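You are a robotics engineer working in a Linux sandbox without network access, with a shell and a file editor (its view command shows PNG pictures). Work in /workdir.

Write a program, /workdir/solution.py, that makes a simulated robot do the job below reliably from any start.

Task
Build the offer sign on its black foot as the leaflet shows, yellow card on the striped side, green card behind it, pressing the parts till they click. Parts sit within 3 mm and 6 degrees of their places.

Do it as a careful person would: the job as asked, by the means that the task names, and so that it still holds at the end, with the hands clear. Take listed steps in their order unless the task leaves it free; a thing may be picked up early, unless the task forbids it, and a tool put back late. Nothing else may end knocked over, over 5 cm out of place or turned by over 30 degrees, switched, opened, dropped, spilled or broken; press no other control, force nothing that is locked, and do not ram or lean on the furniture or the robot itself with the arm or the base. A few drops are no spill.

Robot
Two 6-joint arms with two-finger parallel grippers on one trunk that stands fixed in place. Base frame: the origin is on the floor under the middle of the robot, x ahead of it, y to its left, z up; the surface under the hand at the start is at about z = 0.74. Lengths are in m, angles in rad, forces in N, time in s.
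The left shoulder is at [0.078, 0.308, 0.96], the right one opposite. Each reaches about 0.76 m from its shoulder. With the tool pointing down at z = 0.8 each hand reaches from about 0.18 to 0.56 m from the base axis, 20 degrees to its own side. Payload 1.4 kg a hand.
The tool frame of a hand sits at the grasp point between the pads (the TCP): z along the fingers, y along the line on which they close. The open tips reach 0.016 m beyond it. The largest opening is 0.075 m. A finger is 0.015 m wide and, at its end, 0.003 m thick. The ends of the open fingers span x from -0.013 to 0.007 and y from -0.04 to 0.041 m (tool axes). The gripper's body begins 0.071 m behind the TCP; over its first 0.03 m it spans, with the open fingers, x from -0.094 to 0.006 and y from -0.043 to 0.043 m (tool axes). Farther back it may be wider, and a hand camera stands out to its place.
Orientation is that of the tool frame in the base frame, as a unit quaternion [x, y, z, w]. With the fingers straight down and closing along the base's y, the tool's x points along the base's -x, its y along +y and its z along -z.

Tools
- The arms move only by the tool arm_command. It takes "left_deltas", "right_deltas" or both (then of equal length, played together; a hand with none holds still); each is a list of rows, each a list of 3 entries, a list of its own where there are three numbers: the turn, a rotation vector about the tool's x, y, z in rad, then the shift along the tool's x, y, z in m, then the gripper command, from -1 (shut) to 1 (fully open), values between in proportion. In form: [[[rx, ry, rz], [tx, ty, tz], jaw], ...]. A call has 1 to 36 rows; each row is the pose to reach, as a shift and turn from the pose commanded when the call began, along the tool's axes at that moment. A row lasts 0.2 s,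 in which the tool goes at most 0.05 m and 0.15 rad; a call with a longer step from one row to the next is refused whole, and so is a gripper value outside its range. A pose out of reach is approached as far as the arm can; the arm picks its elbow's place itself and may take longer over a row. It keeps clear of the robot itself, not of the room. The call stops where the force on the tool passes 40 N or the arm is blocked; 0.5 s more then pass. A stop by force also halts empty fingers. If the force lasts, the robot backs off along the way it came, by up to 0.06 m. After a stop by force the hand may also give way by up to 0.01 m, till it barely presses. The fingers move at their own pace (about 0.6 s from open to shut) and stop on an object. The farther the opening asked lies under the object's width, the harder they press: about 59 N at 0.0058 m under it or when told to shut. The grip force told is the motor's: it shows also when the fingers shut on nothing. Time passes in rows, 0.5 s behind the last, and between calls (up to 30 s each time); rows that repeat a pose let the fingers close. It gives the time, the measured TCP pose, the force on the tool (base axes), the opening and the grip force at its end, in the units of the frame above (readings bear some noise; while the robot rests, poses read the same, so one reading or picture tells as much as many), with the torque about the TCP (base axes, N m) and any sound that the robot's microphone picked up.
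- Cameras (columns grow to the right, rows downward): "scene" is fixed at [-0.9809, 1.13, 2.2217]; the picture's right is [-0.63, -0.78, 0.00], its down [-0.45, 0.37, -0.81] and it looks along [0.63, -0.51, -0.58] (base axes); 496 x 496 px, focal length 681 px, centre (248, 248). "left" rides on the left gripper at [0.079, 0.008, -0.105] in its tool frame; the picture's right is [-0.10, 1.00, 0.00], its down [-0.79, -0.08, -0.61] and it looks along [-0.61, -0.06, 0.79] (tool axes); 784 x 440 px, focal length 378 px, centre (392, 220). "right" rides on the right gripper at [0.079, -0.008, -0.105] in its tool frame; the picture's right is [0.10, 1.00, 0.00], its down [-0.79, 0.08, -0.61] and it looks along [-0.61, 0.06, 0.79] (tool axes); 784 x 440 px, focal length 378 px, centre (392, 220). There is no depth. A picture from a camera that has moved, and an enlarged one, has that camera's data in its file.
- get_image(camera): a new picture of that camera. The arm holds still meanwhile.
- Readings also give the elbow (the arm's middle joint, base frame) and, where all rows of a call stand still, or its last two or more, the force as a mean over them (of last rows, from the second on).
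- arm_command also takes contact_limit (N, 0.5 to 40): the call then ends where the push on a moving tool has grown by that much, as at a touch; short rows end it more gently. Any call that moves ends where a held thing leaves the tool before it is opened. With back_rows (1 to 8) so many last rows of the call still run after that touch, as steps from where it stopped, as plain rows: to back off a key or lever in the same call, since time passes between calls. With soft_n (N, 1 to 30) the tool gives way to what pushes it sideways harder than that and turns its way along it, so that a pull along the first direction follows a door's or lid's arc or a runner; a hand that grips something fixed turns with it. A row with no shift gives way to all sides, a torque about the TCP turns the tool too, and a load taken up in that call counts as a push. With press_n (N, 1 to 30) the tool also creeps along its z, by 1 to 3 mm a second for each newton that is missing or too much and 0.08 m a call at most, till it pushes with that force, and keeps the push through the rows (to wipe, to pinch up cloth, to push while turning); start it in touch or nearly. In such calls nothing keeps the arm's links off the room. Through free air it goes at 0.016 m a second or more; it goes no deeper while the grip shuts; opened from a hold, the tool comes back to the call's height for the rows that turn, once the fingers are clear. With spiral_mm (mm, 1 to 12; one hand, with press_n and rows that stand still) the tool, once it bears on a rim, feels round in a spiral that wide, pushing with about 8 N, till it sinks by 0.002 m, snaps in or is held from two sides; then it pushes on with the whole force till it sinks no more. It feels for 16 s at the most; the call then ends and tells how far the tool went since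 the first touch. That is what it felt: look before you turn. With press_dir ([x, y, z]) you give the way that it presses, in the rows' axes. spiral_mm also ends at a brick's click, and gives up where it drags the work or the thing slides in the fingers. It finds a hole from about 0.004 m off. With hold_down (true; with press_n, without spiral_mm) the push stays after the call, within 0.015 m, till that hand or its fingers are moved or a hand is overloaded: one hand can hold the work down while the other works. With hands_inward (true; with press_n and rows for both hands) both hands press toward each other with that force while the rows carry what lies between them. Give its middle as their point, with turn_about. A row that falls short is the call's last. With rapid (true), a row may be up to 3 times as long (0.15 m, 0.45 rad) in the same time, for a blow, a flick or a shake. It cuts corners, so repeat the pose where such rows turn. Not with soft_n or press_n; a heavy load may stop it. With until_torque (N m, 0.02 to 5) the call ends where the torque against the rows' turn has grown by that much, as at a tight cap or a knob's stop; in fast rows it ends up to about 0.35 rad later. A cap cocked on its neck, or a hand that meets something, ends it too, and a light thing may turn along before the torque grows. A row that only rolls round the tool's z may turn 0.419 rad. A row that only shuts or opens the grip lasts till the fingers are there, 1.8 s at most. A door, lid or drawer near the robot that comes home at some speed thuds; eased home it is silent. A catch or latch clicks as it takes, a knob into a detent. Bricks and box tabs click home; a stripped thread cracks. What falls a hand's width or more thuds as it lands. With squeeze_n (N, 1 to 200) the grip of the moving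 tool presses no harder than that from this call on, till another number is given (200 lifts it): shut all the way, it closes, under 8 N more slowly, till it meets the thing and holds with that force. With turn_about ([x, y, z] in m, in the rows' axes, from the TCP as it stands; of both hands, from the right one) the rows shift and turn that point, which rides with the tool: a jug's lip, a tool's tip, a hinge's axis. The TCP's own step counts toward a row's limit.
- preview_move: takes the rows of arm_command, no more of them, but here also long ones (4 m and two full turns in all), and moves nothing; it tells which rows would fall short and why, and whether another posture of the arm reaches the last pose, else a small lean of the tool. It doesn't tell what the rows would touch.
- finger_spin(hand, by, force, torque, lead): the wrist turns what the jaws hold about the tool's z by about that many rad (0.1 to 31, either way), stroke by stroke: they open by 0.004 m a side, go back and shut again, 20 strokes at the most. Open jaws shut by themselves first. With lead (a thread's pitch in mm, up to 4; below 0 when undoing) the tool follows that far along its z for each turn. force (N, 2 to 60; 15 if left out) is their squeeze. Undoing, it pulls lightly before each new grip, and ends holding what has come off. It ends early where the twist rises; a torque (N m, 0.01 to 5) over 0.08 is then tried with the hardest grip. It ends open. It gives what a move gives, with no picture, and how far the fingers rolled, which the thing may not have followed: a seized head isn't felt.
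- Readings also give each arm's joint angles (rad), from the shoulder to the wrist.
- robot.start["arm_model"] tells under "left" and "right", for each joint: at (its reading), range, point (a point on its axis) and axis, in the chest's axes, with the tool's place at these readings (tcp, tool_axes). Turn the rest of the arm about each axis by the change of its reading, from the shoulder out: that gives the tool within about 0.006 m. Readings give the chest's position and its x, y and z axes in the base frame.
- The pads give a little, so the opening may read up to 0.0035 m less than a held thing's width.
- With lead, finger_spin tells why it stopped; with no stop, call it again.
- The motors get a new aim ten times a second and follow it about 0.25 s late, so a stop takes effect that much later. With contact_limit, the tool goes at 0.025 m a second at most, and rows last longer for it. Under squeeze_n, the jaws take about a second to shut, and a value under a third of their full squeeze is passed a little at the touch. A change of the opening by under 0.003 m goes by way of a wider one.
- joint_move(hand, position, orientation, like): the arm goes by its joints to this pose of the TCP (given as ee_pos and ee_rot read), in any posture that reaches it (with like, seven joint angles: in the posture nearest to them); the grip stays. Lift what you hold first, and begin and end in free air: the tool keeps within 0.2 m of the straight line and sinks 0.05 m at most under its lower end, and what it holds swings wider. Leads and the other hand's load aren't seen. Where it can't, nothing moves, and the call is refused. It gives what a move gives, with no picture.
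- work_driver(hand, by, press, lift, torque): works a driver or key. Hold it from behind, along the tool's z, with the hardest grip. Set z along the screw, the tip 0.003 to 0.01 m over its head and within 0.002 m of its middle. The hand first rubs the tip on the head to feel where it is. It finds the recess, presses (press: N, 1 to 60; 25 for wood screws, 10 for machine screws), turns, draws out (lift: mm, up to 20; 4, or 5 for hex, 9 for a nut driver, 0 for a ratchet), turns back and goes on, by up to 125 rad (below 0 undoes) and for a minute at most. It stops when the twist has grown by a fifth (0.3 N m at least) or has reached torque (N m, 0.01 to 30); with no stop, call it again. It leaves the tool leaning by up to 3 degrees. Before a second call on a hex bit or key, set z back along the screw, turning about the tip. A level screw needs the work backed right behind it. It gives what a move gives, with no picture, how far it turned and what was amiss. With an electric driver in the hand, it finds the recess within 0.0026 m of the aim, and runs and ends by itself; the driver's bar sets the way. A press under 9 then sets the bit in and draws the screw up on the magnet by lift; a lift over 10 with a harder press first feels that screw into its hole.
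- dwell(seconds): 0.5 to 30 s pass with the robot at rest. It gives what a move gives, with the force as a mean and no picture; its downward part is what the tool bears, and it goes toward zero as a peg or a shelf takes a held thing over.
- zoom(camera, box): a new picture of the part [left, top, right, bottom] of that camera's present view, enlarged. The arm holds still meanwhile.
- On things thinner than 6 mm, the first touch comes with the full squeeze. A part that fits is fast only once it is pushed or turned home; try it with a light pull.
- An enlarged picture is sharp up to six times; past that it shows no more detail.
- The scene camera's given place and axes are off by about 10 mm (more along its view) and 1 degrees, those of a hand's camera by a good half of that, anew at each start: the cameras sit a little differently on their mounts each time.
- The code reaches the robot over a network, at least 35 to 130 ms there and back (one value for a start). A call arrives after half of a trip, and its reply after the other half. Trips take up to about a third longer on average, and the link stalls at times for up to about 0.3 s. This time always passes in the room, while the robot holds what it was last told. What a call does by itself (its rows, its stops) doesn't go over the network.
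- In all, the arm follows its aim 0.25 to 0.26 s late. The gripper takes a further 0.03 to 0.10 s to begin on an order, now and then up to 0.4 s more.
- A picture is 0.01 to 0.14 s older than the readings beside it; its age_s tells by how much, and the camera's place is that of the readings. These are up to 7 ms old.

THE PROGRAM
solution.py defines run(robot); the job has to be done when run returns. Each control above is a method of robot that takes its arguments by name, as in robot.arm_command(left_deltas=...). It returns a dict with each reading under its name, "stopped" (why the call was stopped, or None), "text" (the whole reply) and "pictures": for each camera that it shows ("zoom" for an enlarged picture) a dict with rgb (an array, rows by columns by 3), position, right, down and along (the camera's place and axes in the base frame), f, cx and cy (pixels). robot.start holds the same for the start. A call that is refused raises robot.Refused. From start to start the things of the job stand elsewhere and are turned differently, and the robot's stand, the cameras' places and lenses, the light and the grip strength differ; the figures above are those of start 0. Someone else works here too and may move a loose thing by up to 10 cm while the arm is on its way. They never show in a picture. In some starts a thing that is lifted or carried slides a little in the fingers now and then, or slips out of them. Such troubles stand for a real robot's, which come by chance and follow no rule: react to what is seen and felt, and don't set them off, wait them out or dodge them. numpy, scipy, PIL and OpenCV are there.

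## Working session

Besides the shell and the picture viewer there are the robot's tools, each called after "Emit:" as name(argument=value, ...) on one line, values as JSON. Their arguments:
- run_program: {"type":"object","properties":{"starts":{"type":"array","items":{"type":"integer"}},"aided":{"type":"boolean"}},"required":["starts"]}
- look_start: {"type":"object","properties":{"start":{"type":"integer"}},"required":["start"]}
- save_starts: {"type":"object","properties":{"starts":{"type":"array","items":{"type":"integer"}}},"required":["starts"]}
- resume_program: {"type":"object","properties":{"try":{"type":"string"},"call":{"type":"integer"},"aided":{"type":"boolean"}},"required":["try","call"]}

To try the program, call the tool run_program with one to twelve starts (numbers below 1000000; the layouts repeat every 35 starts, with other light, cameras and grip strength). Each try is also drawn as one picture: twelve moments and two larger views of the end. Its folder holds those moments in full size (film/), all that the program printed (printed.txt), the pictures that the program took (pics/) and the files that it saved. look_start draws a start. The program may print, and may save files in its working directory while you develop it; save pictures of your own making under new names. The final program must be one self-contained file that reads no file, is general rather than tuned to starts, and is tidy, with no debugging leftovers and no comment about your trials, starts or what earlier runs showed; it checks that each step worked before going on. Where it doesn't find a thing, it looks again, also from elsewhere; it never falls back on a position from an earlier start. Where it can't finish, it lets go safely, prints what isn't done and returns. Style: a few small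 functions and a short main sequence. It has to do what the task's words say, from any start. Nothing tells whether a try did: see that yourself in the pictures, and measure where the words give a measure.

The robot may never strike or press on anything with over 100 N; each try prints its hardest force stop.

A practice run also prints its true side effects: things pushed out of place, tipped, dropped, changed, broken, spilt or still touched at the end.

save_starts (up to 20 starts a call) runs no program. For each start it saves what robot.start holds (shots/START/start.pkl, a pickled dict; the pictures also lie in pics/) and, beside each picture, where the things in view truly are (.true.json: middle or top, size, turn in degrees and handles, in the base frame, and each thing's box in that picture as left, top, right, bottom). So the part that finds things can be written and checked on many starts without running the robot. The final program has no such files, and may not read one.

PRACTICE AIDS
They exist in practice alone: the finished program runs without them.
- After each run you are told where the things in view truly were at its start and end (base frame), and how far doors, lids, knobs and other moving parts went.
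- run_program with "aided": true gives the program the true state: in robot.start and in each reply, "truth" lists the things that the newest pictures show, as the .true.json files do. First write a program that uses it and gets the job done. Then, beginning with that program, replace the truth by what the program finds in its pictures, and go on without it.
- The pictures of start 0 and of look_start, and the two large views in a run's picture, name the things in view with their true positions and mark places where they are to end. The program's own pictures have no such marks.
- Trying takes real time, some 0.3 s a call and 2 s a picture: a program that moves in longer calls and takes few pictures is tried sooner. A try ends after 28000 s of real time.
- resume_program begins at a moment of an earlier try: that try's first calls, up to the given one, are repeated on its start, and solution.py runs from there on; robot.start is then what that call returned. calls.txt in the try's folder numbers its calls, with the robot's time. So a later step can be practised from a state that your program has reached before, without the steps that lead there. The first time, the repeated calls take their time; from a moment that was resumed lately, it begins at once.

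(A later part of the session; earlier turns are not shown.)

```bash
cd /workdir; cat src/i_job.py
```

```text
# ---------------------------------------------------------------- looking

IN_HAND = spread(1.5, 0.3, 1.5, 0.5, 2, 0.5)
SLIDE = spread(6, 0.5, 6, 1, 10, 1)
PUSHED = spread(15, 15, 0.3, 0.1, 0.1, 10)
SEATED = spread(0.5, 0.5, 1, 0.8, 0.8, 1.5)
ASKEW = spread(1.5, 1.5, 5, 3, 3, 4)
ATTEMPTS = 7


def corners(world, names, margin=0.008):
    points = np.vstack([apply(world.where(name), SHAPES[name].corners) for name in names])
    return np.vstack([points + margin * UP, points - margin * UP])


def check_way_up(rig, pictures, name):
    """A part that has fallen may have been taken up the wrong way round, which only its peg shows."""
    world, flip, evidence = rig.world, pose(REVERSIBLE[name] * UP, (np.pi, 0, 0)), 0.0
    for picture in pictures:
        T, doubt, _ = world.between(picture.side + ' camera', name)
        for sign, guess in ((-1, T), (1, T @ flip)):
            fit = Fit(picture, SHAPES[name], rig.screens(picture.side, name), guess, doubt, guess, (1.0,))
            evidence += sign * (fit.quality - 0.4) * fit.outline.count
    log('  way up', name, round(evidence, 1))  #D
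    if evidence > 8:
        world.put(name, world.base[name], world.local[name] @ flip, IN_HAND)
        raise Trouble(f'the {name} is held upside down')


def look(rig, sides, names, framed=None):
    """Measures these things, each after what it rests on, in one picture from each of these hands."""
    world, seen = rig.world, {}
    pictures = [rig.shoot(side, corners(world, framed or names)) for side in sides]
    for name in [thing for name in names for thing in world.stack(name)]:
        if name not in seen:
            base = world.base[name]
            seen[name] = rig.measure(pictures, name, SLIDE if base in SIDES else PUSHED if base is None else ASKEW)
            if base in SIDES and name in REVERSIBLE and name in rig.last_seen:
                check_way_up(rig, pictures, name)
    return seen


def survey(rig):
    world = rig.world
    for name, (place, doubt) in ON_BLOCK.items():
        world.put(name, 'block', pose(place), doubt)
    find(rig, list(BEACONS))
    look(rig, SIDES, list(ON_BLOCK), list(ON_BLOCK) + ['block'])
    rig.room.append((LEAFLET, pose((corners(world, world.scene())[:, 0].max() + 0.02, 0, 0))))


# ---------------------------------------------------------------- taking and moving

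def empty_first(rig):
    return sorted(SIDES, key=lambda side: bool(rig.held(side)))


def go_home(rig):
    for side in empty_first(rig):
        rig.travel(side, HOME[side])


def withdrawn(rig, side, tool, distance):
    """The tool pose drawn back by this distance, as far as the arm reaches: upward, or along the fingers if it came that way."""
    way = -tool[:3, 2] if rig.axial[side] else UP
    while distance > 0.01 and room(rig.world.joints_for(side, pose(distance * way) @ tool)) < 0.02:
        distance -= 0.005
    return pose(distance * way) @ tool


def withdraw(rig, side, distance, pace):
    rig.glide(side, withdrawn(rig, side, rig.world.where(side), distance), pace)


def approach(rig, grasp, stop):
    """Brings the open hand to the part, looking at it on the way, till it is this far short of the grip."""
    world, side, name = rig.world, grasp.side, grasp.name
    planned = world.where(name)
    rig.grip(side, min(OPEN, grasp.width + JAW_ROOM))
    rig.travel(side, world.joints_for(side, withdrawn(rig, side, planned @ grasp.grip, WAY_IN)))
    for distance in (0.022, stop, stop):
        seen = any(any(look(rig, [eye], [name], world.stack(name)[-2:]).values()) for eye in (side, OTHER[side]))
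        moved, turned = gap(planned, world.where(name))
        if not seen or moved > 0.015 or turned > 12 * DEG:
            raise Trouble(f'the {name} is not where it was')
        tool = withdrawn(rig, side, world.where(name) @ grasp.grip, distance)
        if gap(world.where(side), tool)[0] > 4 * MM:
            rig.glide(side, tool, 0.008)
        rig.settle(side, tool, 0.8 * MM if distance == stop else 2 * MM)


def close_on(rig, grasp):
    """Takes hold of a part; for one that lies flat the fingertips go right down onto the table."""
    world, side, name = rig.world, grasp.side, grasp.name
    if grasp.cost == np.inf:
        raise Trouble(f'no way to take hold of the {name}')
    log('STEP', name, round(grasp.cost, 1), grasp.side, grasp.grip[:3, 3], round(np.arctan2(-grasp.grip[2, 0], -grasp.grip[2, 2]) / DEG))  #D
    rig.tried.append(grasp)
    rig.axial[side], flat = grasp.axial, apply(world.where(name), SHAPES[name].corners)[:, 2].max() < TABLE + 0.008
    if not world.carrier(name):
        rig.travel(OTHER[side], HOME[OTHER[side]])
    approach(rig, grasp, 0.004 * flat)
    if flat:
        rig.glide(side, drawn_back(world.where(name) @ grasp.grip, -0.006), 0.002)
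    rig.grip(side, 0.0)
    log('gripped', name, world.width[side])  #D
    if not -0.004 < world.width[side] - grasp.width < min(0.002, 0.3 * grasp.width):
        raise Trouble(f'the fingers missed the {name}')
    world.put(name, side, inv(grasp.turn @ grasp.grip), IN_HAND * (1 + grasp.axial))
    rig.holding = grasp._replace(grip=grasp.turn @ grasp.grip)


def take(rig, grasp, lift):
    close_on(rig, grasp)
    withdraw(rig, grasp.side, lift, 0.008)
    look(rig, SIDES, [grasp.name])


def let_go(rig, side):
    rig.drive(side, [rig.world.joints[side]], hold=1)
    rig.grip(side, min(OPEN, rig.world.width[side] + 0.016))
    withdraw(rig, side, 0.045, 0.01)


def hand_over(rig, name):
    """Passes the part to the other hand in mid-air."""
    world, giver = rig.world, rig.world.carrier(name)
    cost, place, grasp = plan_meeting(rig, rig.holding._replace(grip=inv(world.local[name])), seat_of(world, name))
    if cost == np.inf:
        raise Trouble(f'no way to hand the {name} over')
    log('NOTE meeting', round(cost, 1), place[:3, 3])  #D
    rig.travel(grasp.side, HOME[grasp.side])
    rig.travel(giver, world.joints_for(giver, place @ inv(world.local[name])), 0.03)
    look(rig, [giver], [name])
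    close_on(rig, grasp)
    rig.axial[giver] = True
    let_go(rig, giver)
    look(rig, SIDES, [name])
    rig.travel(giver, HOME[giver])


def drag(rig, name, side, stroke):
    """Drags a part that cannot be gripped where it lies, pressing lightly on it with the shut fingertips, and shakes them free."""
    world, planned = rig.world, rig.world.where(name)
    go_home(rig)
    rig.grip(side, 0.0)
    rig.travel(side, world.joints_for(side, raised(stroke[0], 0.03)))
    look(rig, [side], [name])
    shift = world.where(name)[:3, 3] - planned[:3, 3]
    if norm(shift) < 0.015:
        stroke = pose(shift) @ stroke
        rig.glide(side, raised(stroke[0], 0.006), 0.005)
        rig.settle(side, raised(stroke[0], 0.006), 2 * MM)
        rig.drive(side, [rig.pushing(side, rig.joints_for(side, tool), -5) for tool in stroke], 0.005)
        rig.glide(side, raised(stroke[-1], 0.002), 0.004)
        for width in (0.005, 0.0) * 2:
            rig.grip(side, width)
        rig.glide(side, raised(stroke[-1], 0.04), 0.01)
    rig.travel(side, HOME[side])
    rig.grip(side, OPEN)
    find(rig, [name])


def put_down(rig, name, goal):
    """Sets the held part on the table."""
    world, side = rig.world, rig.world.carrier(name)
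    rig.travel(side, world.joints_for(side, raised(goal, 0.02) @ inv(world.local[name])), 0.02)
    look(rig, [side], [name])
    tool = goal @ inv(world.local[name])
    rig.glide(side, raised(tool, 0.004), 0.008)
    rig.settle(side, raised(tool, 0.004), 1.5 * MM)
    rig.glide(side, raised(tool, -0.004), 0.002)
    world.put(name, None, goal, 3 * ON_TABLE)
    let_go(rig, side)
    if not look(rig, [side], [name])[name]:
        raise Trouble(f'the {name} does not stand where it was put')


def set_aside(rig, name):
    """Lays the held part on the nearest free bit of table, upright if its grip allows."""
    world, side, grip = rig.world, rig.world.carrier(name), inv(rig.world.local[name])
    tool = grip if grip[2, 2] < -0.75 else DOWN
    lowest = min(apply(tool @ inv(grip), SHAPES[name].corners)[:, 2].min(), tool[2, 3] - 0.018)
    spots, costs = free_spots(rig, world.scene(), name)
    tools = spots @ raised(tool, 0.002 - lowest)
    costs = costs + strain(world, side, tools) + 10 * norm(tools[:, :2, 3] - world.where(side)[:2, 3])
    tool = next((tool for tool in tools[np.argsort(costs)] if crowding_cost(rig, side, tool, OPEN, placed(world.scene(name))) < 2), None)
    if tool is None:
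        raise Trouble(f'no room to lay the {name} down')
    rig.axial[side] = False
    rig.travel(side, world.joints_for(side, raised(tool, 0.02)), 0.02)
    rig.glide(side, tool, 0.004)
    rig.lose(name)
    let_go(rig, side)


# ---------------------------------------------------------------- setting a part

def seat_of(world, name, height=0.0):
    return world.where(PARTS[name].mate) @ raised(PARTS[name].seat, height)


def offset(world, name):
    """The part's twist away from its seat."""
    return to_twist(inv(seat_of(world, name)) @ world.where(name))


def over_seat(world, name, height):
    """The tool pose that holds the part at this height over its seat."""
    return seat_of(world, name, height) @ inv(world.local[name])


def watch(rig, name):
    """Both cameras measure the part and its mate."""
    mate = PARTS[name].mate
    seen = look(rig, SIDES, [mate, name])
    log('  off', name, (offset(rig.world, name) / spread(1, 1, 1, 1, 1, 1)).round(2),  #D
        (np.sqrt(np.diag(rig.world.between(PARTS[name].mate, name)[1])) / spread(1, 1, 1, 1, 1, 1)).round(2))  #D
    for thing in (mate, name):
        if not seen[thing]:
            raise Trouble(f'the {thing} is not seen where it should be')


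def post_watcher(rig, name, across):
    """Posts the free hand's camera where it sees the part and its mate, across that hand's present line of sight."""
    world, side = rig.world, OTHER[rig.world.carrier(name)]
    points = np.vstack([apply(world.where(thing), SHAPES[thing].dots[::3]) for thing in (name, PARTS[name].mate)])
    points = points[abs(points[:, 2] - world.where(name)[2, 3] + 0.007) < 0.04]
    rig.grip(side, OPEN)
    rig.travel(side, plan_watch(rig, side, points, world.where(across + ' camera')[:3, 3] - points.mean(0)))
    world.loosen(name, 0.5 * IN_HAND)
    watch(rig, name)


def bring(rig, name):
    """Holds the part over its place."""
    world, part, side = rig.world, PARTS[name], rig.world.carrier(name)
    rig.axial[side] = False
    rig.travel(side, world.joints_for(side, over_seat(world, name, part.clear + 0.014)), 0.03)
    post_watcher(rig, name, side)
    rig.glide(side, over_seat(world, name, part.clear + 0.008), 0.005)
    rig.settle(name, seat_of(world, name, part.clear + 0.008), 1.5 * MM)


def sink(rig, name, heights, trim, pace):
    """Aims the held part at these heights over its seat, with a trim for the joints; gives the height that it gets to."""
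    world, side = rig.world, rig.world.carrier(name)
    rig.drive(side, [rig.joints_for(side, over_seat(world, name, height)) + trim for height in heights], pace, hold=1)
    log('  sink' if len(heights) == 1 else '    swoop', round(heights[-1] / MM, 1), (offset(world, name) / spread(1, 1, 1, 1, 1, 1)).round(2), np.round(LAST[side + '_contact_force'], 1), (trim / DEG).round(2))  #D
    return offset(world, name)[2]


def line_up(rig, name, trim, aside):
    """Lowers the part to just over the opening, trimming the command until both cameras see it arrive there.

    It always comes from above, so that the joints' friction is the same as on its way in.
    """
    world, part, side = rig.world, PARTS[name], rig.world.carrier(name)
    hover = part.entry + 0.0025

    def miss():
        off = offset(world, name) - np.r_[aside, hover, 0, 0, 0]
        return max(norm(off[:2]) + part.span * abs(off[5]), 0.3 * abs(off[2]), 0.04 * norm(off[3:5]))
    for k in range(14):
        sink(rig, name, (hover + 0.008, hover), trim, 0.002)
        if miss() < part.play * (1.2 + k / 8) or k % 5 == 4:
            watch(rig, name)
            if miss() < part.play * (1 + k / 8):
                break
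        goal = seat_of(world, name, hover) @ pose((*aside, 0)) @ inv(world.local[name])
        trim = trim + 0.6 * (world.joints_for(side, goal) - world.joints[side])
    return trim


def enter(rig, name):
    """Lowers the part lightly into the opening; where it lands on the rim, it looks from elsewhere and tries again, more and more widely."""
    part, trim = PARTS[name], np.zeros(6)
    for k in range(12):
        trim = line_up(rig, name, trim, 0.1 * MM * k * np.array([np.cos(2.4 * k), np.sin(2.4 * k)]))
        if sink(rig, name, [part.entry - 0.006], trim, 0.7 * MM) < part.entry - 0.0028:
            return trim
        rig.world.loosen(name, 0.15 * IN_HAND)
        if k % 3 == 1:
            sink(rig, name, [part.entry + 0.01], trim, 0.003)
            post_watcher(rig, name, OTHER[rig.world.carrier(name)])
    raise Trouble(f'the {name} would not go in')


def slide_down(rig, name, trim):
    """Lowers the part the rest of the way; the soft arm may trail its command as long as the part keeps going."""
    part = PARTS[name]
    for height in np.linspace(part.entry - 0.007, part.short, int((part.entry - part.short) / 0.009) + 1)[1:]:
        before, after = offset(rig.world, name)[2], sink(rig, name, [height], trim, 0.003)
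        if after > height + (0.02 if after < before - 0.003 else 0.011):
            raise Trouble(f'the {name} jams')


def press_home(rig, name, catches):
    """Pushes the held part down, harder and harder till it snaps, or lightly if it has no catch; then lets go. True if it snapped."""
    world, side, part, heard = rig.world, rig.world.carrier(name), PARTS[name], rig.snaps
    q = rig.joints_for(side, over_seat(world, name, part.short))
    for force in (5, 9, 13) if part.snaps else () if part.short else (4,):
        rig.drive(side, [rig.pushing(side, q, -force, world.where(name)[:3, 3])], 0.003, hold=2)
        log('  press', force, (offset(world, name) / spread(1, 1, 1, 1, 1, 1)).round(2), LAST[side + '_mean force'], rig.catches)  #D
        if rig.snaps > heard or rig.catches >= catches:
            break
    rig.drive(side, [world.joints[side]], 0.006)
    world.put(name, part.mate, part.seat, SEATED)
    let_go(rig, side)
    watch(rig, name)
    log('SET', name, rig.catches)  #D
    return rig.snaps > heard


def is_seated(world, name, high=0.002):
    off = offset(world, name)
    return not world.carrier(name) and norm(off[:2]) < 0.0025 and abs(off[2]) < high and norm(off[3:]) < 5 * DEG


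# ---------------------------------------------------------------- the job

def best_grasp(rig, name):
    seat = seat_of(rig.world, name)
    grasp = plan_grasp(rig, rig.world.scene(), name, seat)
    return grasp if grasp.cost < 30 else min(grasp, plan_pinch(rig, name, seat), key=lambda grasp: grasp.cost)


def make_handy(rig, name):
    """Sets a part that lies awkwardly down elsewhere, or drags it there; true if it did."""
    upright = abs(rig.world.where(name)[2, 2]) > 0.8
    if upright and name in BEACONS and (move := plan_shift(rig, name, seat_of(rig.world, name))):
        take(rig, move, 0.03)
        put_down(rig, name, move.goal)
    elif (name in SQUAT or not upright) and (plan := plan_drag(rig, name)):
        drag(rig, name, *plan)
    else:
        return False
    return True


def can_set(rig, name):
    """Whether the part, as it now sits in the fingers, can be brought over its seat and into it."""
    world, part = rig.world, PARTS[name]
    reach = [room(world.joints_for(rig.holding.side, over_seat(world, name, height))) for height in (part.short, part.clear + 0.014)]
    return rig.holding.goal is not None and min(reach) > 0


def fetch(rig, name):
    """Gets the part into a grip in which it can be set, by way of the table or the other hand if it lies awkwardly."""
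    world, part = rig.world, PARTS[name]
    if not world.carrier(name):
        grasp = best_grasp(rig, name)
        if grasp.cost > 22 and make_handy(rig, name):
            grasp = best_grasp(rig, name)
        take(rig, grasp, max(0.03, part.clear + 0.015 - offset(world, name)[2]) if world.base[name] == part.mate else 0.03)
    for _ in range(4):
        if can_set(rig, name):
            return
        hand_over(rig, name)
    raise Trouble(f'no grip in which to set the {name}')


def back_off(rig):
    """Draws both hands away from things, as far as they can go; a hand that still holds a part keeps it."""
    world = rig.world
    for side in empty_first(rig):
        if rig.held(side) and world.width[side] < 0.15 * rig.holding.width:
            rig.lose(rig.held(side))
        name = rig.held(side)
        if not name and not rig.jaw[side]:
            rig.grip(side, min(OPEN, world.width[side] + 0.016))
        with contextlib.suppress(Trouble):
            if name in STEPS and 'foot' in world.base and norm(offset(world, name)[:2]) < 0.01:
                withdraw(rig, side, max(0.02, PARTS[name].clear + 0.02 - offset(world, name)[2]), 0.006)
            elif clearance(world.arm(side), placed(world.scene(name))) < 0.02:
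                withdraw(rig, side, 0.045, 0.006)


def recover(rig, name):
    """Backs off and finds the foot and the part anew; a part that is not seen in the hand is given up and looked for."""
    world = rig.world
    back_off(rig)
    if world.carrier(name):
        world.loosen(name, SLIDE)
        if not look(rig, SIDES, [name])[name]:
            go_home(rig)
            set_aside(rig, name)
    roots = dict.fromkeys(world.stack(thing)[0] for thing in ('foot', name))
    find(rig, [root for root in roots if not world.carrier(root)])
    if not world.carrier(name) and not look(rig, SIDES, [name])[name]:
        find(rig, [name])
    go_home(rig)


def persist(rig, step, name):
    """Does a step; after a mishap it recovers and tries again."""
    for attempt in range(ATTEMPTS):
        try:
            if attempt:
                recover(rig, name)
            return step(rig, name)
        except (Trouble, rig.robot.Refused) as trouble:
            log('TROUBLE', name, trouble)  #D
            if attempt == ATTEMPTS - 1:
                raise


def draw_near(rig, name):
    """Drags a part out while neither hand could grip it where it stands, even with the earlier parts gone."""
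    for _ in range(3):
        picks = grip_costs(rig, rig.world.scene('foot', *STEPS[:STEPS.index(name)]), name)
        if min(costs.min() for costs in picks.values()) < np.inf or not (plan := plan_drag(rig, name)):
            return
        drag(rig, name, *plan)


def place_foot(rig, name):
    """Moves the foot to where both arms can work on it, unless it stands well."""
    if not rig.world.carrier(name) and (move := plan_foot(rig)):
        take(rig, move, 0.02)
    if rig.world.carrier(name):
        put_down(rig, name, rig.holding.goal)


def add_part(rig, name):
    """Sets a part; then it, and any below it, is pressed again while it stands proud or a catch is open."""
    world, catches = rig.world, sum(PARTS[step].snaps for step in STEPS[:STEPS.index(name) + 1])
    below, snapped = world.stack(PARTS[name].mate)[:0:-1], False
    if not is_seated(world, name, high=0.006):
        fetch(rig, name)
        bring(rig, name)
        slide_down(rig, name, enter(rig, name))
        snapped = press_home(rig, name, catches)
    for thing in below + [name] if snapped else [name] + below:
        if not is_seated(world, thing, high=0.006):
            raise Trouble(f'the {thing} is not in its place')
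        if not is_seated(world, thing) or PARTS[thing].snaps and rig.catches < catches:
            close_on(rig, plan_regrasp(rig, thing))
            press_home(rig, thing, catches)
    if not is_seated(world, name) or rig.catches < catches:
        raise Trouble(f'the {name} is not home')
    if world.base[name] is None:
        world.put(name, PARTS[name].mate, PARTS[name].seat, SEATED)


def stand_down(rig):
    """Lays down what is still held and takes both hands out of the way."""
    for side in empty_first(rig):
        try:
            back_off(rig)
            if rig.held(side):
                set_aside(rig, rig.held(side))
            rig.travel(side, HOME[side])
        except (Trouble, rig.robot.Refused) as trouble:
            print(f'The {side} hand stays where it is: {trouble}.')


def run(robot):
    rig, to_do = Rig(robot), list(STEPS)
    try:
        survey(rig)
        for name in SQUAT:
            persist(rig, draw_near, name)
        persist(rig, place_foot, 'foot')
        while to_do:
            persist(rig, add_part, to_do[0])
            del to_do[0]
        print('The sign is built.')
    except (Trouble, robot.Refused) as trouble:
        print(f'Not set: {", ".join(to_do)} ({trouble}).')
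    stand_down(rig)
```

```bash
cd /workdir; sed -n 15,115p src/h_plan.py
```

```text
def explore(trees, is_free):
    """Grows two trees of branches, one from each end, by random steps of the joints; gives the way on which they meet, or None."""
    random = np.random.default_rng(0)
    for k in range(900):
        own, other = trees[k % 2], trees[1 - k % 2]
        branch = own[random.integers(len(own))]
        q = branch[-1] + random.normal(0, 0.2, 6)
        if room(q) > 0.1 and is_free([branch[-1], q]):
            own.append(branch + [q])
            link = min(other, key=lambda branch: norm(branch[-1] - q))
            if is_free([q, link[-1]]):
                return shortened(link + own[-1][::-1] if k % 2 else own[-1] + link[::-1], is_free)


def find_path(rig, side, goal):
    """Joint angles to pass on the way to the goal, or None. Near its ends the path may come as close to things as they do."""
    world = rig.world
    start, scene = world.joints[side], world.scene()
    load = {name: inv(world.where(side)) @ scene.pop(name) for name in list(scene) if world.carrier(name) == side}
    things, robot = placed(scene) + rig.obstacles(), world.arm(OTHER[side])

    def probe(q):
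        bodies = world.arm(side, q)
        tool = bodies[2][1]
        bodies += placed({name: tool @ T for name, T in load.items()})
        return min(clearance(bodies, things), clearance(bodies, robot, 0.04) - ARM_ROOM), tool

    def is_free(path, slack):
        for a, b in zip(path, path[1:]):
            for q in np.linspace(a, b, int(abs(b - a) @ (30, 30, 20, 16, 14, 7)) + 3)[1:]:
                free, tool = probe(q)
                if room(q) < -0.1 or free + slack < min([0.02] + [least - 0.002 + 0.2 * gap(tool, end)[0] for least, end in ends]):
                    return False
        return True

    def lifted(height):
        return [world.joints_for(side, raised(T, max(0.0, height - T[2, 3]))).clip(JOINT_LOW + 0.05, JOINT_HIGH - 0.05) for _, T in ends]
    ends = [probe(start), probe(goal)]
    lifts = [lifted(z) for z in np.arange(min(T[2, 3] for _, T in ends) + 0.03, 1.16, 0.03)]
    paths = [[start, *via, goal] for via in [[]] + lifts + [[a, HOME[side], b] for a, b in lifts[::2]]]
    for slack in (0.0005, 0.003, 0.006) if ends[1][0] > -0.012 else ():
        fits = functools.partial(is_free, slack=slack)
        path = next(filter(fits, paths), None)
        if not path and slack > 0.001:
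            path = explore([[[q]] + [[q, lift[k]] for lift in lifts[::2] if fits([q, lift[k]])] for k, q in enumerate((start, goal))], fits)
        if path:
            log('  path', side, slack, len(path) - 1, any(path is p for p in paths))  #D
            return path[1:]


def strain(world, side, tools):
    """How awkward these tool poses are for the arm's joints; infinite out of reach."""
    q = world.joints_for(side, tools)
    cost = 2 * np.exp(-room(q).clip(0) / 0.15) + (q[..., 4] / (55 * DEG)) ** 2 + 8 * np.exp(-((q[..., 2] - FOREARM_SKEW) / 0.3) ** 2)
    return np.where(room(q) > 0.04, cost, np.inf)


def posture_cost(world, side, tools, lift):
    """The strain at these tool poses and over them; a tool that leans a little forward is best."""
    lean = np.arctan2(-tools[..., 2, 0], -tools[..., 2, 2])
    return ((lean - 25 * DEG) / (35 * DEG)) ** 2 + 40 * tools[..., 2, 1] ** 2 + strain(world, side, tools) + strain(world, side, raised(tools, lift))


def crowding_cost(rig, side, tool, width, bodies):
    """How near the arm comes to things with its tool there; infinite if it touches."""
    world = rig.world
    arm = world.arm(side, world.joints_for(side, tool), width)
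    fingers, rest = clearance(arm[:2], bodies), clearance(arm[2:], bodies + rig.room) - 0.002
    if min(fingers, rest, clearance(arm[:2], rig.room) + 0.5 * MM) < 0.8 * MM:
        return np.inf
    guarded = [world.arm(side, world.joints_for(side, raised(tool, z)), OPEN, as_read=True) for z in (0, 0.04) if tool[0, 3] < 0.33]
    trunk = min([clearance(arm[:3], rig.room[1:2]) for arm in guarded], default=0.03) - 0.005
    return 4 * np.exp(-fingers / 0.003) + 4 * np.exp(-rest / 0.006) + 4 * np.exp(-trunk / 0.005) if trunk > 0 else np.inf


def pick_costs(rig, scene, name, side, grips, costs):
    """The costs of these grips where the part lies now, with more for crowded ones and for those that were tried before."""
    for grasp in rig.tried:
        if (grasp.name, grasp.side) == (name, side):
            costs = costs + 1.5 * (np.sum(grips.poses[:, :3, :3] * grasp.grip[:3, :3], (1, 2)) > 2.96)
    for k in np.flatnonzero(costs < 30):
        costs[k] += crowding_cost(rig, side, scene[name] @ grips.poses[k], min(OPEN, grips.widths[k] + JAW_ROOM), placed(scene))
    return np.where(costs < 30, costs, np.inf)


def grip_costs(rig, scene, name):
    """For each hand, the cost of taking the part from above in each grip that can set it."""
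    grips = PARTS[name].grips
    return {side: pick_costs(rig, scene, name, side, grips, grips.costs + posture_cost(rig.world, side, scene[name] @ grips.poses, 0.03)) for side in SIDES}


def place_costs(rig, name, side, goals):
    """The cost of each symmetric turn and grip at these goals, by reach alone. A stretched arm is too unsteady for a tight fit."""
    part = PARTS[name]
    tools = (goals[..., None, :, :] @ part.turns)[..., None, :, :] @ part.grips.poses
    stretch = (1.1 - rig.world.joints_for(side, raised(tools, part.entry))[..., 2]).clip(0)
    return posture_cost(rig.world, side, tools, max(0.03, part.clear + 0.015)) + 8 * stretch * (MM / part.play) ** 3
```

```bash
cd /workdir; cat src/c_parts.py src/f_rig.py
```

```text
# ---------------------------------------------------------------- the parts, the robot and the room

def frame_solids():
    solids = [block(0, 16.3, 11.8, 9.1), block(16.3, 23.8, 59.6, 9)]
    for s in (-1, 1):
        solids += [block(23.8, 98.3, 3.15, 9, s * 56.45), [circle(z, r, s * 56.3) for z, r in ((98.3, 2.3), (103, 2.3), (105.4, 1.5))]]
        solids += [[ring(z, 2.8, (9 - y) / 2, s * 50.5, k * (9 + y) / 2) for z, y in ((23.8, 5.4), (93.4, 5.4), (97.4, 7.8))] for k in (-1, 1)]
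        solids += [[ring(z, 2.8, y, s * 50.5) for z, y in ((23.8, 2.3), (93.4, 2.3), (97.4, 1.2))]]
    return solids


def star_solids():
    rim = [(r * np.sin(k * 15 * DEG), 36 + r * np.cos(k * 15 * DEG)) for k, r in enumerate([27, 21] * 12)]
    return [block(0, 13.5, 12, 8)] + [plate([(0, 36), rim[k - 1], rim[k], rim[k + 1]], 2) for k in range(0, 24, 2)]


def finger_solids(s, off=0.0):
    rings = ((16, 6.1, -3.7, 0.4, 3.1), (13, 6.2, -7.5, 0.1, 3.7), (-11.5, 6.5, -29.5, 1.1, 7.9), (-40, 6.9, -49.6, 1.7, 19.5),
             (-54, 7, -62, 1.7, 25), (-54.5, 7, -94, 1.7, 25), (-71, 7, -94, 1.7, 25))
    rings = [[(x, s * (off + y), z) for x, y in ((back, inner), (front, inner), (front, outer), (back, outer))] for z, front, back, inner, outer in rings]
    return list(zip(rings, rings[1:]))


CARD_BAND = 52.4
CARD = [block(0, 73, 52.2, 1)], [[(-s * 52.2, s, CARD_BAND), (s * 52.2, s, CARD_BAND), (s * 52.2, s, CARD_BAND - 0.6)] for s in (-1, 1)]
SHAPES = {
    'foot': Shape([block(0, 12, 60, 40), block(12, 34, 15, 15)], [loop(ring(34, 8.35, 8.35))[::-1], loop(ring(12.3, 40, 4, 0, -32.1))],
                  tint=(-1, -1, -1), bevels=[3, 0.4]),
    'stem': Shape([[ring(0, 7.6, 7.6), ring(2.4, 8, 8), ring(75, 8, 8)], [ring(75, 5.5, 5.5), ring(85.7, 5.5, 5.5), ring(88, 4.4, 4.4)]], bevels=[0.4] * 2),
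    'arrow': Shape([block(0, 22, 13, 13), plate([(13, 0), (45, 0), (65.8, 10.8), (65.8, 11.2), (45, 22), (13, 22)], 2)],
                   [loop(ring(22, 8.56, 8.56))[::-1]], tint=(1, -1, 0), bevels=[0.4] * 2),
    'frame': Shape(frame_solids(), tint=(-1, -1, -1), bevels=[0.4] * 2 + [0.5, 0, 0.3, 0.3, 0.3] * 2, smooth=(3, 8)),
    'green card': Shape(*CARD, tint=(-1, 1, 0), bevels=[0.1], light=(1, 0, 1)),
    'yellow card': Shape(*CARD, tint=(-1, 2, -1), bevels=[0.1], light=(1, 0, 1)),
    'rail': Shape([block(0, 11.5, 62.7, 9), [ring(11.5, 3.5, 3.5), ring(18, 3.5, 3.5), ring(20.3, 2.75, 2.75)]],
                  [loop(circle(11.5, 2.87, x))[::-1] for x in (-56.3, 56.3)], tint=(0, 0, 1), bevels=[0.3] * 2, inner=[1]),
    'star': Shape(star_solids(), tint=(1, 0, -1), bevels=[0.4] + [0.2] * 12),
    'block': Shape([block(0, 23.5, 65.2, 80.2)], bevels=[0.3]),
    'fingers': Shape(finger_solids(-1, 37.5) + finger_solids(1, 37.5), tint=(-1, -1, -1), smooth=range(12),
                     trusted=lambda points, along: (points[:, 2] > -36) & ((abs(along[:, 2]) > 0.2) | (points[:, 2] > 15.5))),
}
STRIPE = Shape([block(12, 12.3, 40, 4, 0, -32.1)])
FINGERS = {s: Shape(finger_solids(s)) for s in (-1, 1)}
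PALM = Shape([block(-108, -59, 51, 45, -44), block(-200, -108, 30, 30, -44)], step=1)
CAMERA = Shape([block(-140, -99, 21, 25, 93), block(-129, -115, 45, 14, 30)], step=1)
LINKS = {2: Shape([block(-30, 285, 45, 42, -15)], step=2), 3: Shape([block(-50, 35, 36, 36), block(-104, -28, 34, 31, 59)], step=1.5)}
TRUNK = Shape([block(792, 858, 164, 450), block(858, 1500, 45, 45, -35)] + [block(858, 1000, 52, 52, 60, y) for y in (-300, 300)], step=4)
TABLE_TOP = Shape([block(640, 740, 800, 1200, 600)], step=200)
LEAFLET = Shape([[ring(740, 100, 600, 100), ring(1010, 100, 600, 180)]], step=200)


class Grips:
    """Tool poses in a part's frame, from (point in mm, closing axis, width in mm, cost), at these tilts about the closing axis."""

    def __init__(self, places, tilts, short=0):
        axes = {'x': (0, 0, np.pi / 2), 'y': (0, 0, 0), 'z': (np.pi / 2, 0, 0), 'x+y': (0, 0, -np.pi / 4), 'x-y': (0, 0, np.pi / 4)}
        rows = [(drawn_back(pose(np.array(point) * MM, axes[axis]) @ pointing((0, 0, 0), flip, tilt * DEG), short * MM), width * MM, cost)
                for point, axis, width, cost in places for flip in (0, np.pi) for tilt in tilts]
        self.poses, self.widths, self.costs = (np.array(column) for column in zip(*rows))

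    def __add__(self, other):
        both = copy.copy(self)
        vars(both).update({key: np.concatenate([column, vars(other)[key]]) for key, column in vars(self).items()})
        return both


class Part:
    """How a part is held and where it goes; lengths in mm, in the part's own frame.

    grips: for setting it; pinches: for picking it up however it lies; mate, seat: the part that takes it, and where;
    turns: its symmetry; entry: how far over the seat it begins to fit tightly; clear: how far over it it is free;
    span: how far from its middle it fits; play: how exactly it is aimed; short: how far over the seat it is let go.
    """

    def __init__(self, grips, pinches, mate=None, seat=(0, 0, 0), turns=1, entry=0, clear=0, span=8, play=0.8, short=0, snaps=True):
        self.grips, self.pinches = Grips(grips, range(-30, 76, 5)), Grips(pinches or grips, range(0, 360, 10), 8)
        self.mate, self.seat, self.snaps = mate, pose(np.array(seat) * MM), snaps
        self.turns = np.array([yawed(k * 2 * np.pi / turns) for k in range(turns)])
        self.entry, self.clear, self.span, self.play, self.short = np.array([entry, max(entry, clear), span, play, short]) * MM


def mirrored(*places):
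    return [((s * x, y, z), *rest) for (x, y, z), *rest in places for s in (-1, 1)]


CARD_GRIPS = [((0, 0, 78), 'y', 2, 0)] + mirrored(((20, 0, 78), 'y', 2, 1))
CARD_PINCHES = [((0, 0, 7), 'y', 2, 0)] + mirrored(*[((45, 0, z), 'y', 2, z / 60) for z in (8, 36, 65)], *[((x, 0, 36.5), 'z', 73, 5) for x in (14, 38)])
PARTS = {
    'foot': Part([((0, 0, 32), axis, 30, 0) for axis in 'xy'], None),
    'stem': Part([((0, 0, 56), axis, 16, 0) for axis in 'xy'], [((0, 0, z), axis, 16, z / 20) for z in (12, 24, 66) for axis in 'xy'],
                 'foot', (0, 0, 16), turns=4, entry=18),
    'arrow': Part([((0, 0, 20), 'y', 26, 0), ((0, 0, 26), 'y', 26, 3), ((28, 0, 20), 'y', 4, 4), ((0, 0, 20), 'x+y', 36, 5), ((0, 0, 20), 'x-y', 36, 5)],
                  [((37, 0, 11), 'z', 22, 0), ((44, 0, 11), 'y', 4, 0), ((0, 0, 11), 'y', 26, 3)],
                  'stem', (0, 0, 18), entry=57, clear=70, play=0.45, snaps=False),
    'frame': Part([((0, 0, 29), 'y', 18, 0)] + mirrored(((6, 0, 29), 'y', 18, 0.8), ((54, 0, 88), 'y', 18, 7), ((53.6, 0, 80), 'x', 12, 6)),
                  [((0, 0, 8), 'x', 23.6, 1)] + mirrored(((53.6, 0, 45), 'x', 12, 0), ((53.6, 0, 80), 'x', 12, 1), ((54, 0, 45), 'y', 18, 0), ((33, 0, 20), 'z', 7.5, 1)),
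                  'stem', (0, 0, 75), turns=2, entry=13, span=5.5),
    'green card': Part(CARD_GRIPS, CARD_PINCHES, 'frame', (0, 3.85, 23.8), turns=2, entry=74, clear=82, span=30, snaps=False),
    'yellow card': Part(CARD_GRIPS, CARD_PINCHES, 'frame', (0, -3.85, 23.8), turns=2, entry=74, clear=82, span=30, short=13, snaps=False),
    'rail': Part([((0, 0, 18.2), 'y', 18, 0)] + mirrored(((42, 0, 19), 'y', 18, 9)), mirrored(((42, 0, 5.75), 'y', 18, 0), ((42, 0, 5.75), 'z', 11.5, 0)),
                 'frame', (0, 0, 98.3), turns=2, entry=7.2, span=40),
    'star': Part([((0, 0, 20), 'y', 16, 0), ((0, 0, 38), 'y', 4, 4), ((0, 0, 52), 'y', 4, 6), ((0, 0, 40), 'x', 54, 8)],
                 [((0, 0, 6), 'x', 24, 0), ((0, 0, 6), 'y', 16, 1), ((0, 0, 36), 'x', 54, 2), ((0, 0, 52), 'y', 4, 1)],
                 'rail', (0, 0, 11.5), turns=2, entry=8.8, span=3.5),
}
STEPS = list(PARTS)[1:]
CARDS, SQUAT = ('green card', 'yellow card'), ('arrow', 'rail')
REVERSIBLE = {'stem': 0.088, 'rail': 0.0115}
ON_BLOCK = {'green card': ((0, -0.0585, 0.006), spread(1, 0.7, 0.5, 2.5, 0.5, 1)), 'yellow card': ((0, -0.0135, 0.006), spread(1, 0.7, 0.5, 2.5, 0.5, 1)),
            'frame': ((0, 0.05, 0.0235), spread(0.7, 0.7, 0.5, 0.7, 0.7, 2))}


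# ---------------------------------------------------------------- arms and cameras

OPEN = 0.075
FOOT_WEIGHT = 8.5
GOOD_FIT = 0.52
STRETCHED = 0.75
HOME = {side: solve_arm(side, pointing((0.25, s * 0.44, 1.03), -s * 45 * DEG, 15 * DEG)) for side, s in zip(SIDES, (1, -1))}


def tool_reading(reply, side):
    return pose(reply[side + '_ee_pos'], Rotation.from_quat(reply[side + '_ee_rot']).as_rotvec())


def merit(fits):
    return np.average([fit.score for fit in fits], weights=[fit.share + 0.01 for fit in fits])


class Rig:
    """The robot's arms and hand cameras, and what they have found out."""

    def __init__(self, robot):
        self.robot, self.world, self.snaps, self.catches = robot, World(), 0, 0
        self.room = [(TABLE_TOP, np.eye(4)), (TRUNK, np.eye(4))]
        self.note(robot.start)
        self.aim, self.jaw = dict(self.world.joints), dict.fromkeys(SIDES, OPEN)
        self.axial = dict.fromkeys(SIDES, False)
        self.lens, self.views, self.tried, self.holding, self.last_seen = {}, [], [], None, {}
        for side in SIDES:
            data = robot.start['pictures'][side]
            self.lens[side] = Picture(side, data)
            self.world.put(side + ' camera', side, inv(tool_reading(robot.start, side)) @ camera_pose(data), spread(4, 4, 7, 0.6, 0.6, 0.6))
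            self.world.put('fingers', side, np.eye(4), spread(0.2, 0.2, 0.2, 0.1, 0.1, 0.1))
            self.measure([self.lens[side]], 'fingers')
        self.world.forget('fingers')

    def note(self, reply):
        for side in SIDES:
            self.world.read(side, solve_arm(side, tool_reading(reply, side)), reply[side + '_gripper_width'])
        self.postures = {side: reply[side + '_joint angles'] for side in SIDES}
        return self.listen(reply)

    def listen(self, reply):
        """Counts the snaps, and the catches that are shut: one snaps as it takes and pops as it lets go."""
        snaps, pops = (sum(map(reply['text'].count, sounds)) for sounds in (('snap', 'click'), ('pop',)))
        self.snaps += snaps
        self.catches += snaps - pops
        return reply

    def drive(self, side, path, pace=0.04, hold=0):
        """Plays a path of commanded joint angles, at most pace a row. A stretched arm gets more time to come to rest."""
        rows = []
        for a, b in zip([self.aim[side]] + path, path):
            poses = [links(side, q)[-1] for q in np.linspace(a, b, 9)]
            length, angle = 8 * np.max([gap(*pair) for pair in zip(poses, poses[1:])], 0)
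            rows += list(np.linspace(a, b, int(1.05 * max(length / pace, angle / 0.13)) + 2)[1:])
        rows += rows[-1:] * (hold + 5 * (rows[-1][2] < STRETCHED))
        for k in range(0, len(rows), 36):
            back, jaw = inv(links(side, self.aim[side])[-1]), float(2 * self.jaw[side] / OPEN - 1)
            twists = [to_twist(back @ links(side, q)[-1]).tolist() for q in rows[k:k + 36]]
            self.world.stir(side, rows[k:k + 36])
            reply = self.note(self.robot.arm_command(**{side + '_deltas': [[x[3:], x[:3], jaw] for x in twists]}))
            self.aim[side] = rows[k:k + 36][-1]
            if reply['stopped'] or 'out of reach' in reply['text']:
                if 'left the tool' in reply['text'] and self.held(side):
                    self.lose(self.held(side))
                for hand in SIDES:
                    self.aim_anew(hand)
                raise Trouble(f'the {side} arm was stopped: {reply["stopped"] or "out of reach"}')

    def aim_anew(self, side):
        """Commands the pose that the hand has, since the robot may change a command by an unknown amount, as at a stop."""
        self.aim[side] = self.bearing(side, self.world.joints[side])
        T = links(side, self.aim[side])[-1]
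        turn = Rotation.from_matrix(T[:3, :3]).as_quat()
        with contextlib.suppress(self.robot.Refused):
            self.note(self.robot.joint_move(hand=side, position=T[:3, 3].tolist(), orientation=turn.tolist(), like=self.postures[side]))

    def lag(self, side):
        """How far the wrist is from where its command should bring it."""
        return gap(links(side, self.aim[side])[3], links(side, self.bearing(side, self.world.joints[side]))[3])[0]

    def pushing(self, side, q, force, point=None):
        """The command under which the soft arm stays at q while its tool pushes upward with this force."""
        frames = links(side, q)
        return q + joint_torques(frames, force * UP, frames[-1, :3, 3] if point is None else point) / STIFFNESS

    def bearing(self, side, q):
        """The command under which the arm stays at q with its load."""
        return self.pushing(side, q, FOOT_WEIGHT) if self.held(side) == 'foot' else q

    def joints_for(self, side, T):
        q = self.world.joints_for(side, T).clip(JOINT_LOW, JOINT_HIGH)
        if gap(self.world.true_links(side, q)[-1], T)[0] > 0.008:
            raise Trouble(f'the {side} arm cannot reach there')
        return self.bearing(side, q)

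    def glide(self, side, goal, pace=0.015):
        """Moves the tool along a straight line."""
        start = self.world.where(side)
        step = to_twist(inv(start) @ goal)
        shares = np.linspace(0, 1, int(norm(step[:3]) / 0.03) + 2)[1:]
        self.drive(side, [self.joints_for(side, start @ from_twist(step * s)) for s in shares], pace, hold=1)

    def settle(self, name, goal, within):
        """Corrects the command until the hand, or the part in it, is at the goal in spite of the joints' friction."""
        world, side = self.world, self.world.carrier(name)
        for k in range(9):
            now = world.where(name)
            q = world.joints_for(side, goal @ inv(now) @ world.where(side))
            miss = now[:3, 3] - goal[:3, 3]
            log('    settle', (miss / MM).round(2), round(gap(now, goal)[1] / DEG, 2))  #D
            if max(norm(miss * (1, 1, 0.35)), 0.06 * gap(now, goal)[1]) < within * (1 + k / 8):
                break
            if self.lag(side) > 0.012:
                raise Trouble(f'the {side} arm is up against something')
            self.drive(side, [(self.aim[side] + 0.7 * (q - world.joints[side])).clip(JOINT_LOW, JOINT_HIGH)], 0.01)

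    def grip(self, side, width):
        if width != self.jaw[side]:
            self.jaw[side] = width
            self.drive(side, [self.aim[side]], hold=3)

    def held(self, side):
        return next((name for name in PARTS if self.world.base.get(name) == side), None)

    def lose(self, name):
        self.last_seen.update({thing: T for thing, T in self.world.scene().items() if name in self.world.stack(thing)})
        self.world.forget(name)

    def obstacles(self):
        """The room, and the sign and the block at their last known places while they are being looked for."""
        lost = [root for root in ('foot', 'block') if root not in self.world.base]
        return self.room + placed({name: T for name, T in self.last_seen.items() if self.world.stack(name)[0] in lost})

    def travel(self, side, goal, pace=0.04):
        """Goes to these joint angles along a path that keeps clear of all that is known."""
        if abs(goal - self.world.joints[side]).max() > 0.02:
            if not (path := find_path(self, side, goal)):
                raise Trouble(f'no free way for the {side} arm')
            self.drive(side, [self.bearing(side, q) for q in path], pace, hold=3)
            if self.lag(side) > 0.009:
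                log('NOTE aimed anew', side, round(self.lag(side) / MM, 1))  #D
                self.aim_anew(side)

    def shoot(self, side, points=None):
        """A picture from that hand, enlarged round these points if there are any."""
        lens = self.lens[side]
        at = np.array([(0, 0), lens.size]) if points is None else lens.pixels(apply(inv(self.world.where(side + ' camera')), points)).clip(0, lens.size)
        half = lens.size / 2 * np.clip(((np.ptp(at, axis=0) + 14) / lens.size).max(), 1 / 6, 1)
        middle = ((at.min(0) + at.max(0)) / 2).clip(half, lens.size - half)
        if half[0] < 0.42 * lens.size[0]:
            data = self.listen(self.robot.zoom(camera=side, box=[round(v) for v in np.r_[middle - half, middle + half]]))['pictures']['zoom']
        else:
            data = self.listen(self.robot.get_image(camera=side))['pictures'][side]
        return Picture(side, data)

    def screens(self, side, name):
        """What may hide the thing from that hand's camera, in the camera's frame and with a margin."""
        if name == 'fingers':
            return []
        world = self.world
        groups = ((placed(world.scene(name)), 0.0), (world.arm(side)[:3] + world.arm(OTHER[side]) + self.room[1:2], 1.2 * MM))
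        back = inv(world.where(side + ' camera'))
        return [([(shape, back @ T) for shape, T in bodies], grow) for bodies, grow in groups]

    def fit(self, picture, name):
        T, doubt, _ = self.world.between(picture.side + ' camera', name)
        return locate(picture, SHAPES[name], T, doubt, self.screens(picture.side, name))

    def absorb(self, pictures, name):
        """Fits a thing to each picture in turn and learns from the fits that are good."""
        fits = []
        for picture in pictures:
            if fit := self.fit(picture, name):
                show(self, picture, name, fit)  #D
                fit.good = fit.quality > GOOD_FIT and fit.surprise < 35
                fits.append(fit)
                if fit.good:
                    self.world.learn(picture.side + ' camera', name, fit)
        return fits

    def measure(self, pictures, name, slack=None):
        """True if the pictures show the thing, False if they do not, None if it would be out of their view.

        With slack it may have shifted by about that much.
        """
        state, before = vars(self.world), copy.deepcopy(vars(self.world))
        fits = self.absorb(pictures, name)
        if slack is not None and any(fit.share > 0.3 and (fit.quality < GOOD_FIT + 0.08 or fit.surprise > 22) for fit in fits):
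            unshifted = dict(state)
            state.update(before)
            self.world.loosen(name, slack)
            wide = self.absorb([fit.outline.picture for fit in sorted(fits, key=lambda fit: -fit.share)], name)
            if any(fit.share > 0.3 and fit.quality > GOOD_FIT + 0.08 for fit in wide) and merit(wide) > merit(fits) + 0.06:
                log('  shifted', name)  #D
                fits = wide
            else:
                state.update(unshifted)
        return any(fit.good for fit in fits) if fits else None
```

```bash
cd /workdir; cp -r src dev/old/src_c11; cat dev/cardplan.py; cat dev/ed.py; cat dev/drop.sh; cat dev/at.py; ls dev/falls | wc -l
```

```text
from at import *
import time
np.set_printoptions(precision=3,suppress=True,linewidth=200)
for a in sys.argv[1:]:
    r,c=a.split('@');G,rig=load(r if '_' in r else '054_start'+r,int(c));W=rig.world
    name=next(n for n in G['CARDS'] if n in W.base and W.base[n] is None)
    T=W.where(name);rig.tried=[g for g in rig.tried if g.name!=name]
    print(a,name,'centre',G['apply'](T,G['SHAPES'][name].centre),'normal',T[:3,1],'z',G['apply'](T,G['SHAPES'][name].corners)[::2,2],'foot',W.where('foot')[:2,3],'block',W.where('block')[:2,3])
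    t=time.time();g=G['best_grasp'](rig,name);print('  grasp',round(g.cost,1),g.side,g.width,g.grip is not None and g.grip[:3,3],round(time.time()-t))
    t=time.time();p=G['plan_drag'](rig,name);print('  ',G['LINES'][-1],round(time.time()-t))
def sub(p,*pairs):
    p='/workdir/'+p;s=open(p).read()
    for a,b in zip(pairs[::2],pairs[1::2]):
        assert s.count(a)==1,(p,s.count(a),a)
        s=s.replace(a,b)
    open(p,'w').write(s)
def cut(p,a,b,new):
    p='/workdir/'+p;s=open(p).read();i=s.index(a);j=s.index(b,i) if b else len(s)
    open(p,'w').write(s[:i]+new+s[j:])
# drop.sh seed chance [list]
python3 dev/build.py; (echo "SEED, CHANCE, WHICH = $1, $2, ${3:-STEPS}"; cat dev/exp6.py) >> solution.py
"""at.py run call: pickles the rig's state at that call to /tmp/rig_<run>_<call>.pkl; load(run, call) gives (module dict, rig) on the current build"""
import sys,os,pickle,subprocess,numpy as np
def load(run,call):
    G={'KEEP':1,'__name__':'x'};exec(compile(open('/workdir/solution.py').read(),'solution.py','exec'),G)
    f=f'/tmp/rig_{run}_{call}.pkl'
    if not os.path.exists(f):subprocess.run(['python3','/workdir/dev/at.py',run,str(call)])
    st=pickle.load(open(f,'rb'));rig=G['Rig'].__new__(G['Rig']);rig.world=G['World']();vars(rig.world).update(st.pop('world'))
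    rig.room=[(G['TABLE_TOP'],np.eye(4)),(G['TRUNK'],np.eye(4)),(G['LEAFLET'],st.pop('leaflet'))]
    views=st.pop('views');rig.views=[]
    for p,m,q in views:
        P=G['Picture'].__new__(G['Picture']);vars(P).update(p);rig.views.append((P,m,q))
    rig.tried=[G['Grasp'](*t) for t in st.pop('tried')];h=st.pop('holding');rig.holding=h and G['Grasp'](*h);vars(rig).update(st)
    rig.world.swing={s:q[0] for s,q in rig.world.joints.items()}
    return G,rig
if __name__=='__main__':
    run,call=sys.argv[1:3];sys.argv=['x','/workdir/runs/'+run,call]
    exec(open('/workdir/dev/replay.py').read().split("open('/tmp/replay.txt'")[0])
    r=G['RIG']
    pickle.dump(dict(world=vars(r.world),aim=r.aim,jaw=r.jaw,axial=r.axial,catches=r.catches,leaflet=r.room[2][1],last_seen=r.last_seen,tried=[tuple(g) for g in r.tried],holding=r.holding and tuple(r.holding),
      views=[(vars(p),m,q) for p,m,q in r.views]),open(f'/tmp/rig_{run}_{call}.pkl','wb'))
26
```

```bash
cd /workdir; for s in 222 223 227 229; do echo == $s; grep -nE 'TROUBLE|NOTE|DROP|STEP (green|yellow)|Not set|built' runs/056_start$s/printed.txt | cut -c1-200; done
```

```text
== 222
1:Not set: green card, yellow card, rail, star (no way to take hold of the green card).
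== 223
1:Not set: green card, yellow card, rail, star (no way to take hold of the green card).
== 227
1:Not set: yellow card, rail, star (the right arm was stopped: out of reach).
== 229
1:Not set: yellow card, rail, star (no way to take hold of the yellow card).
```

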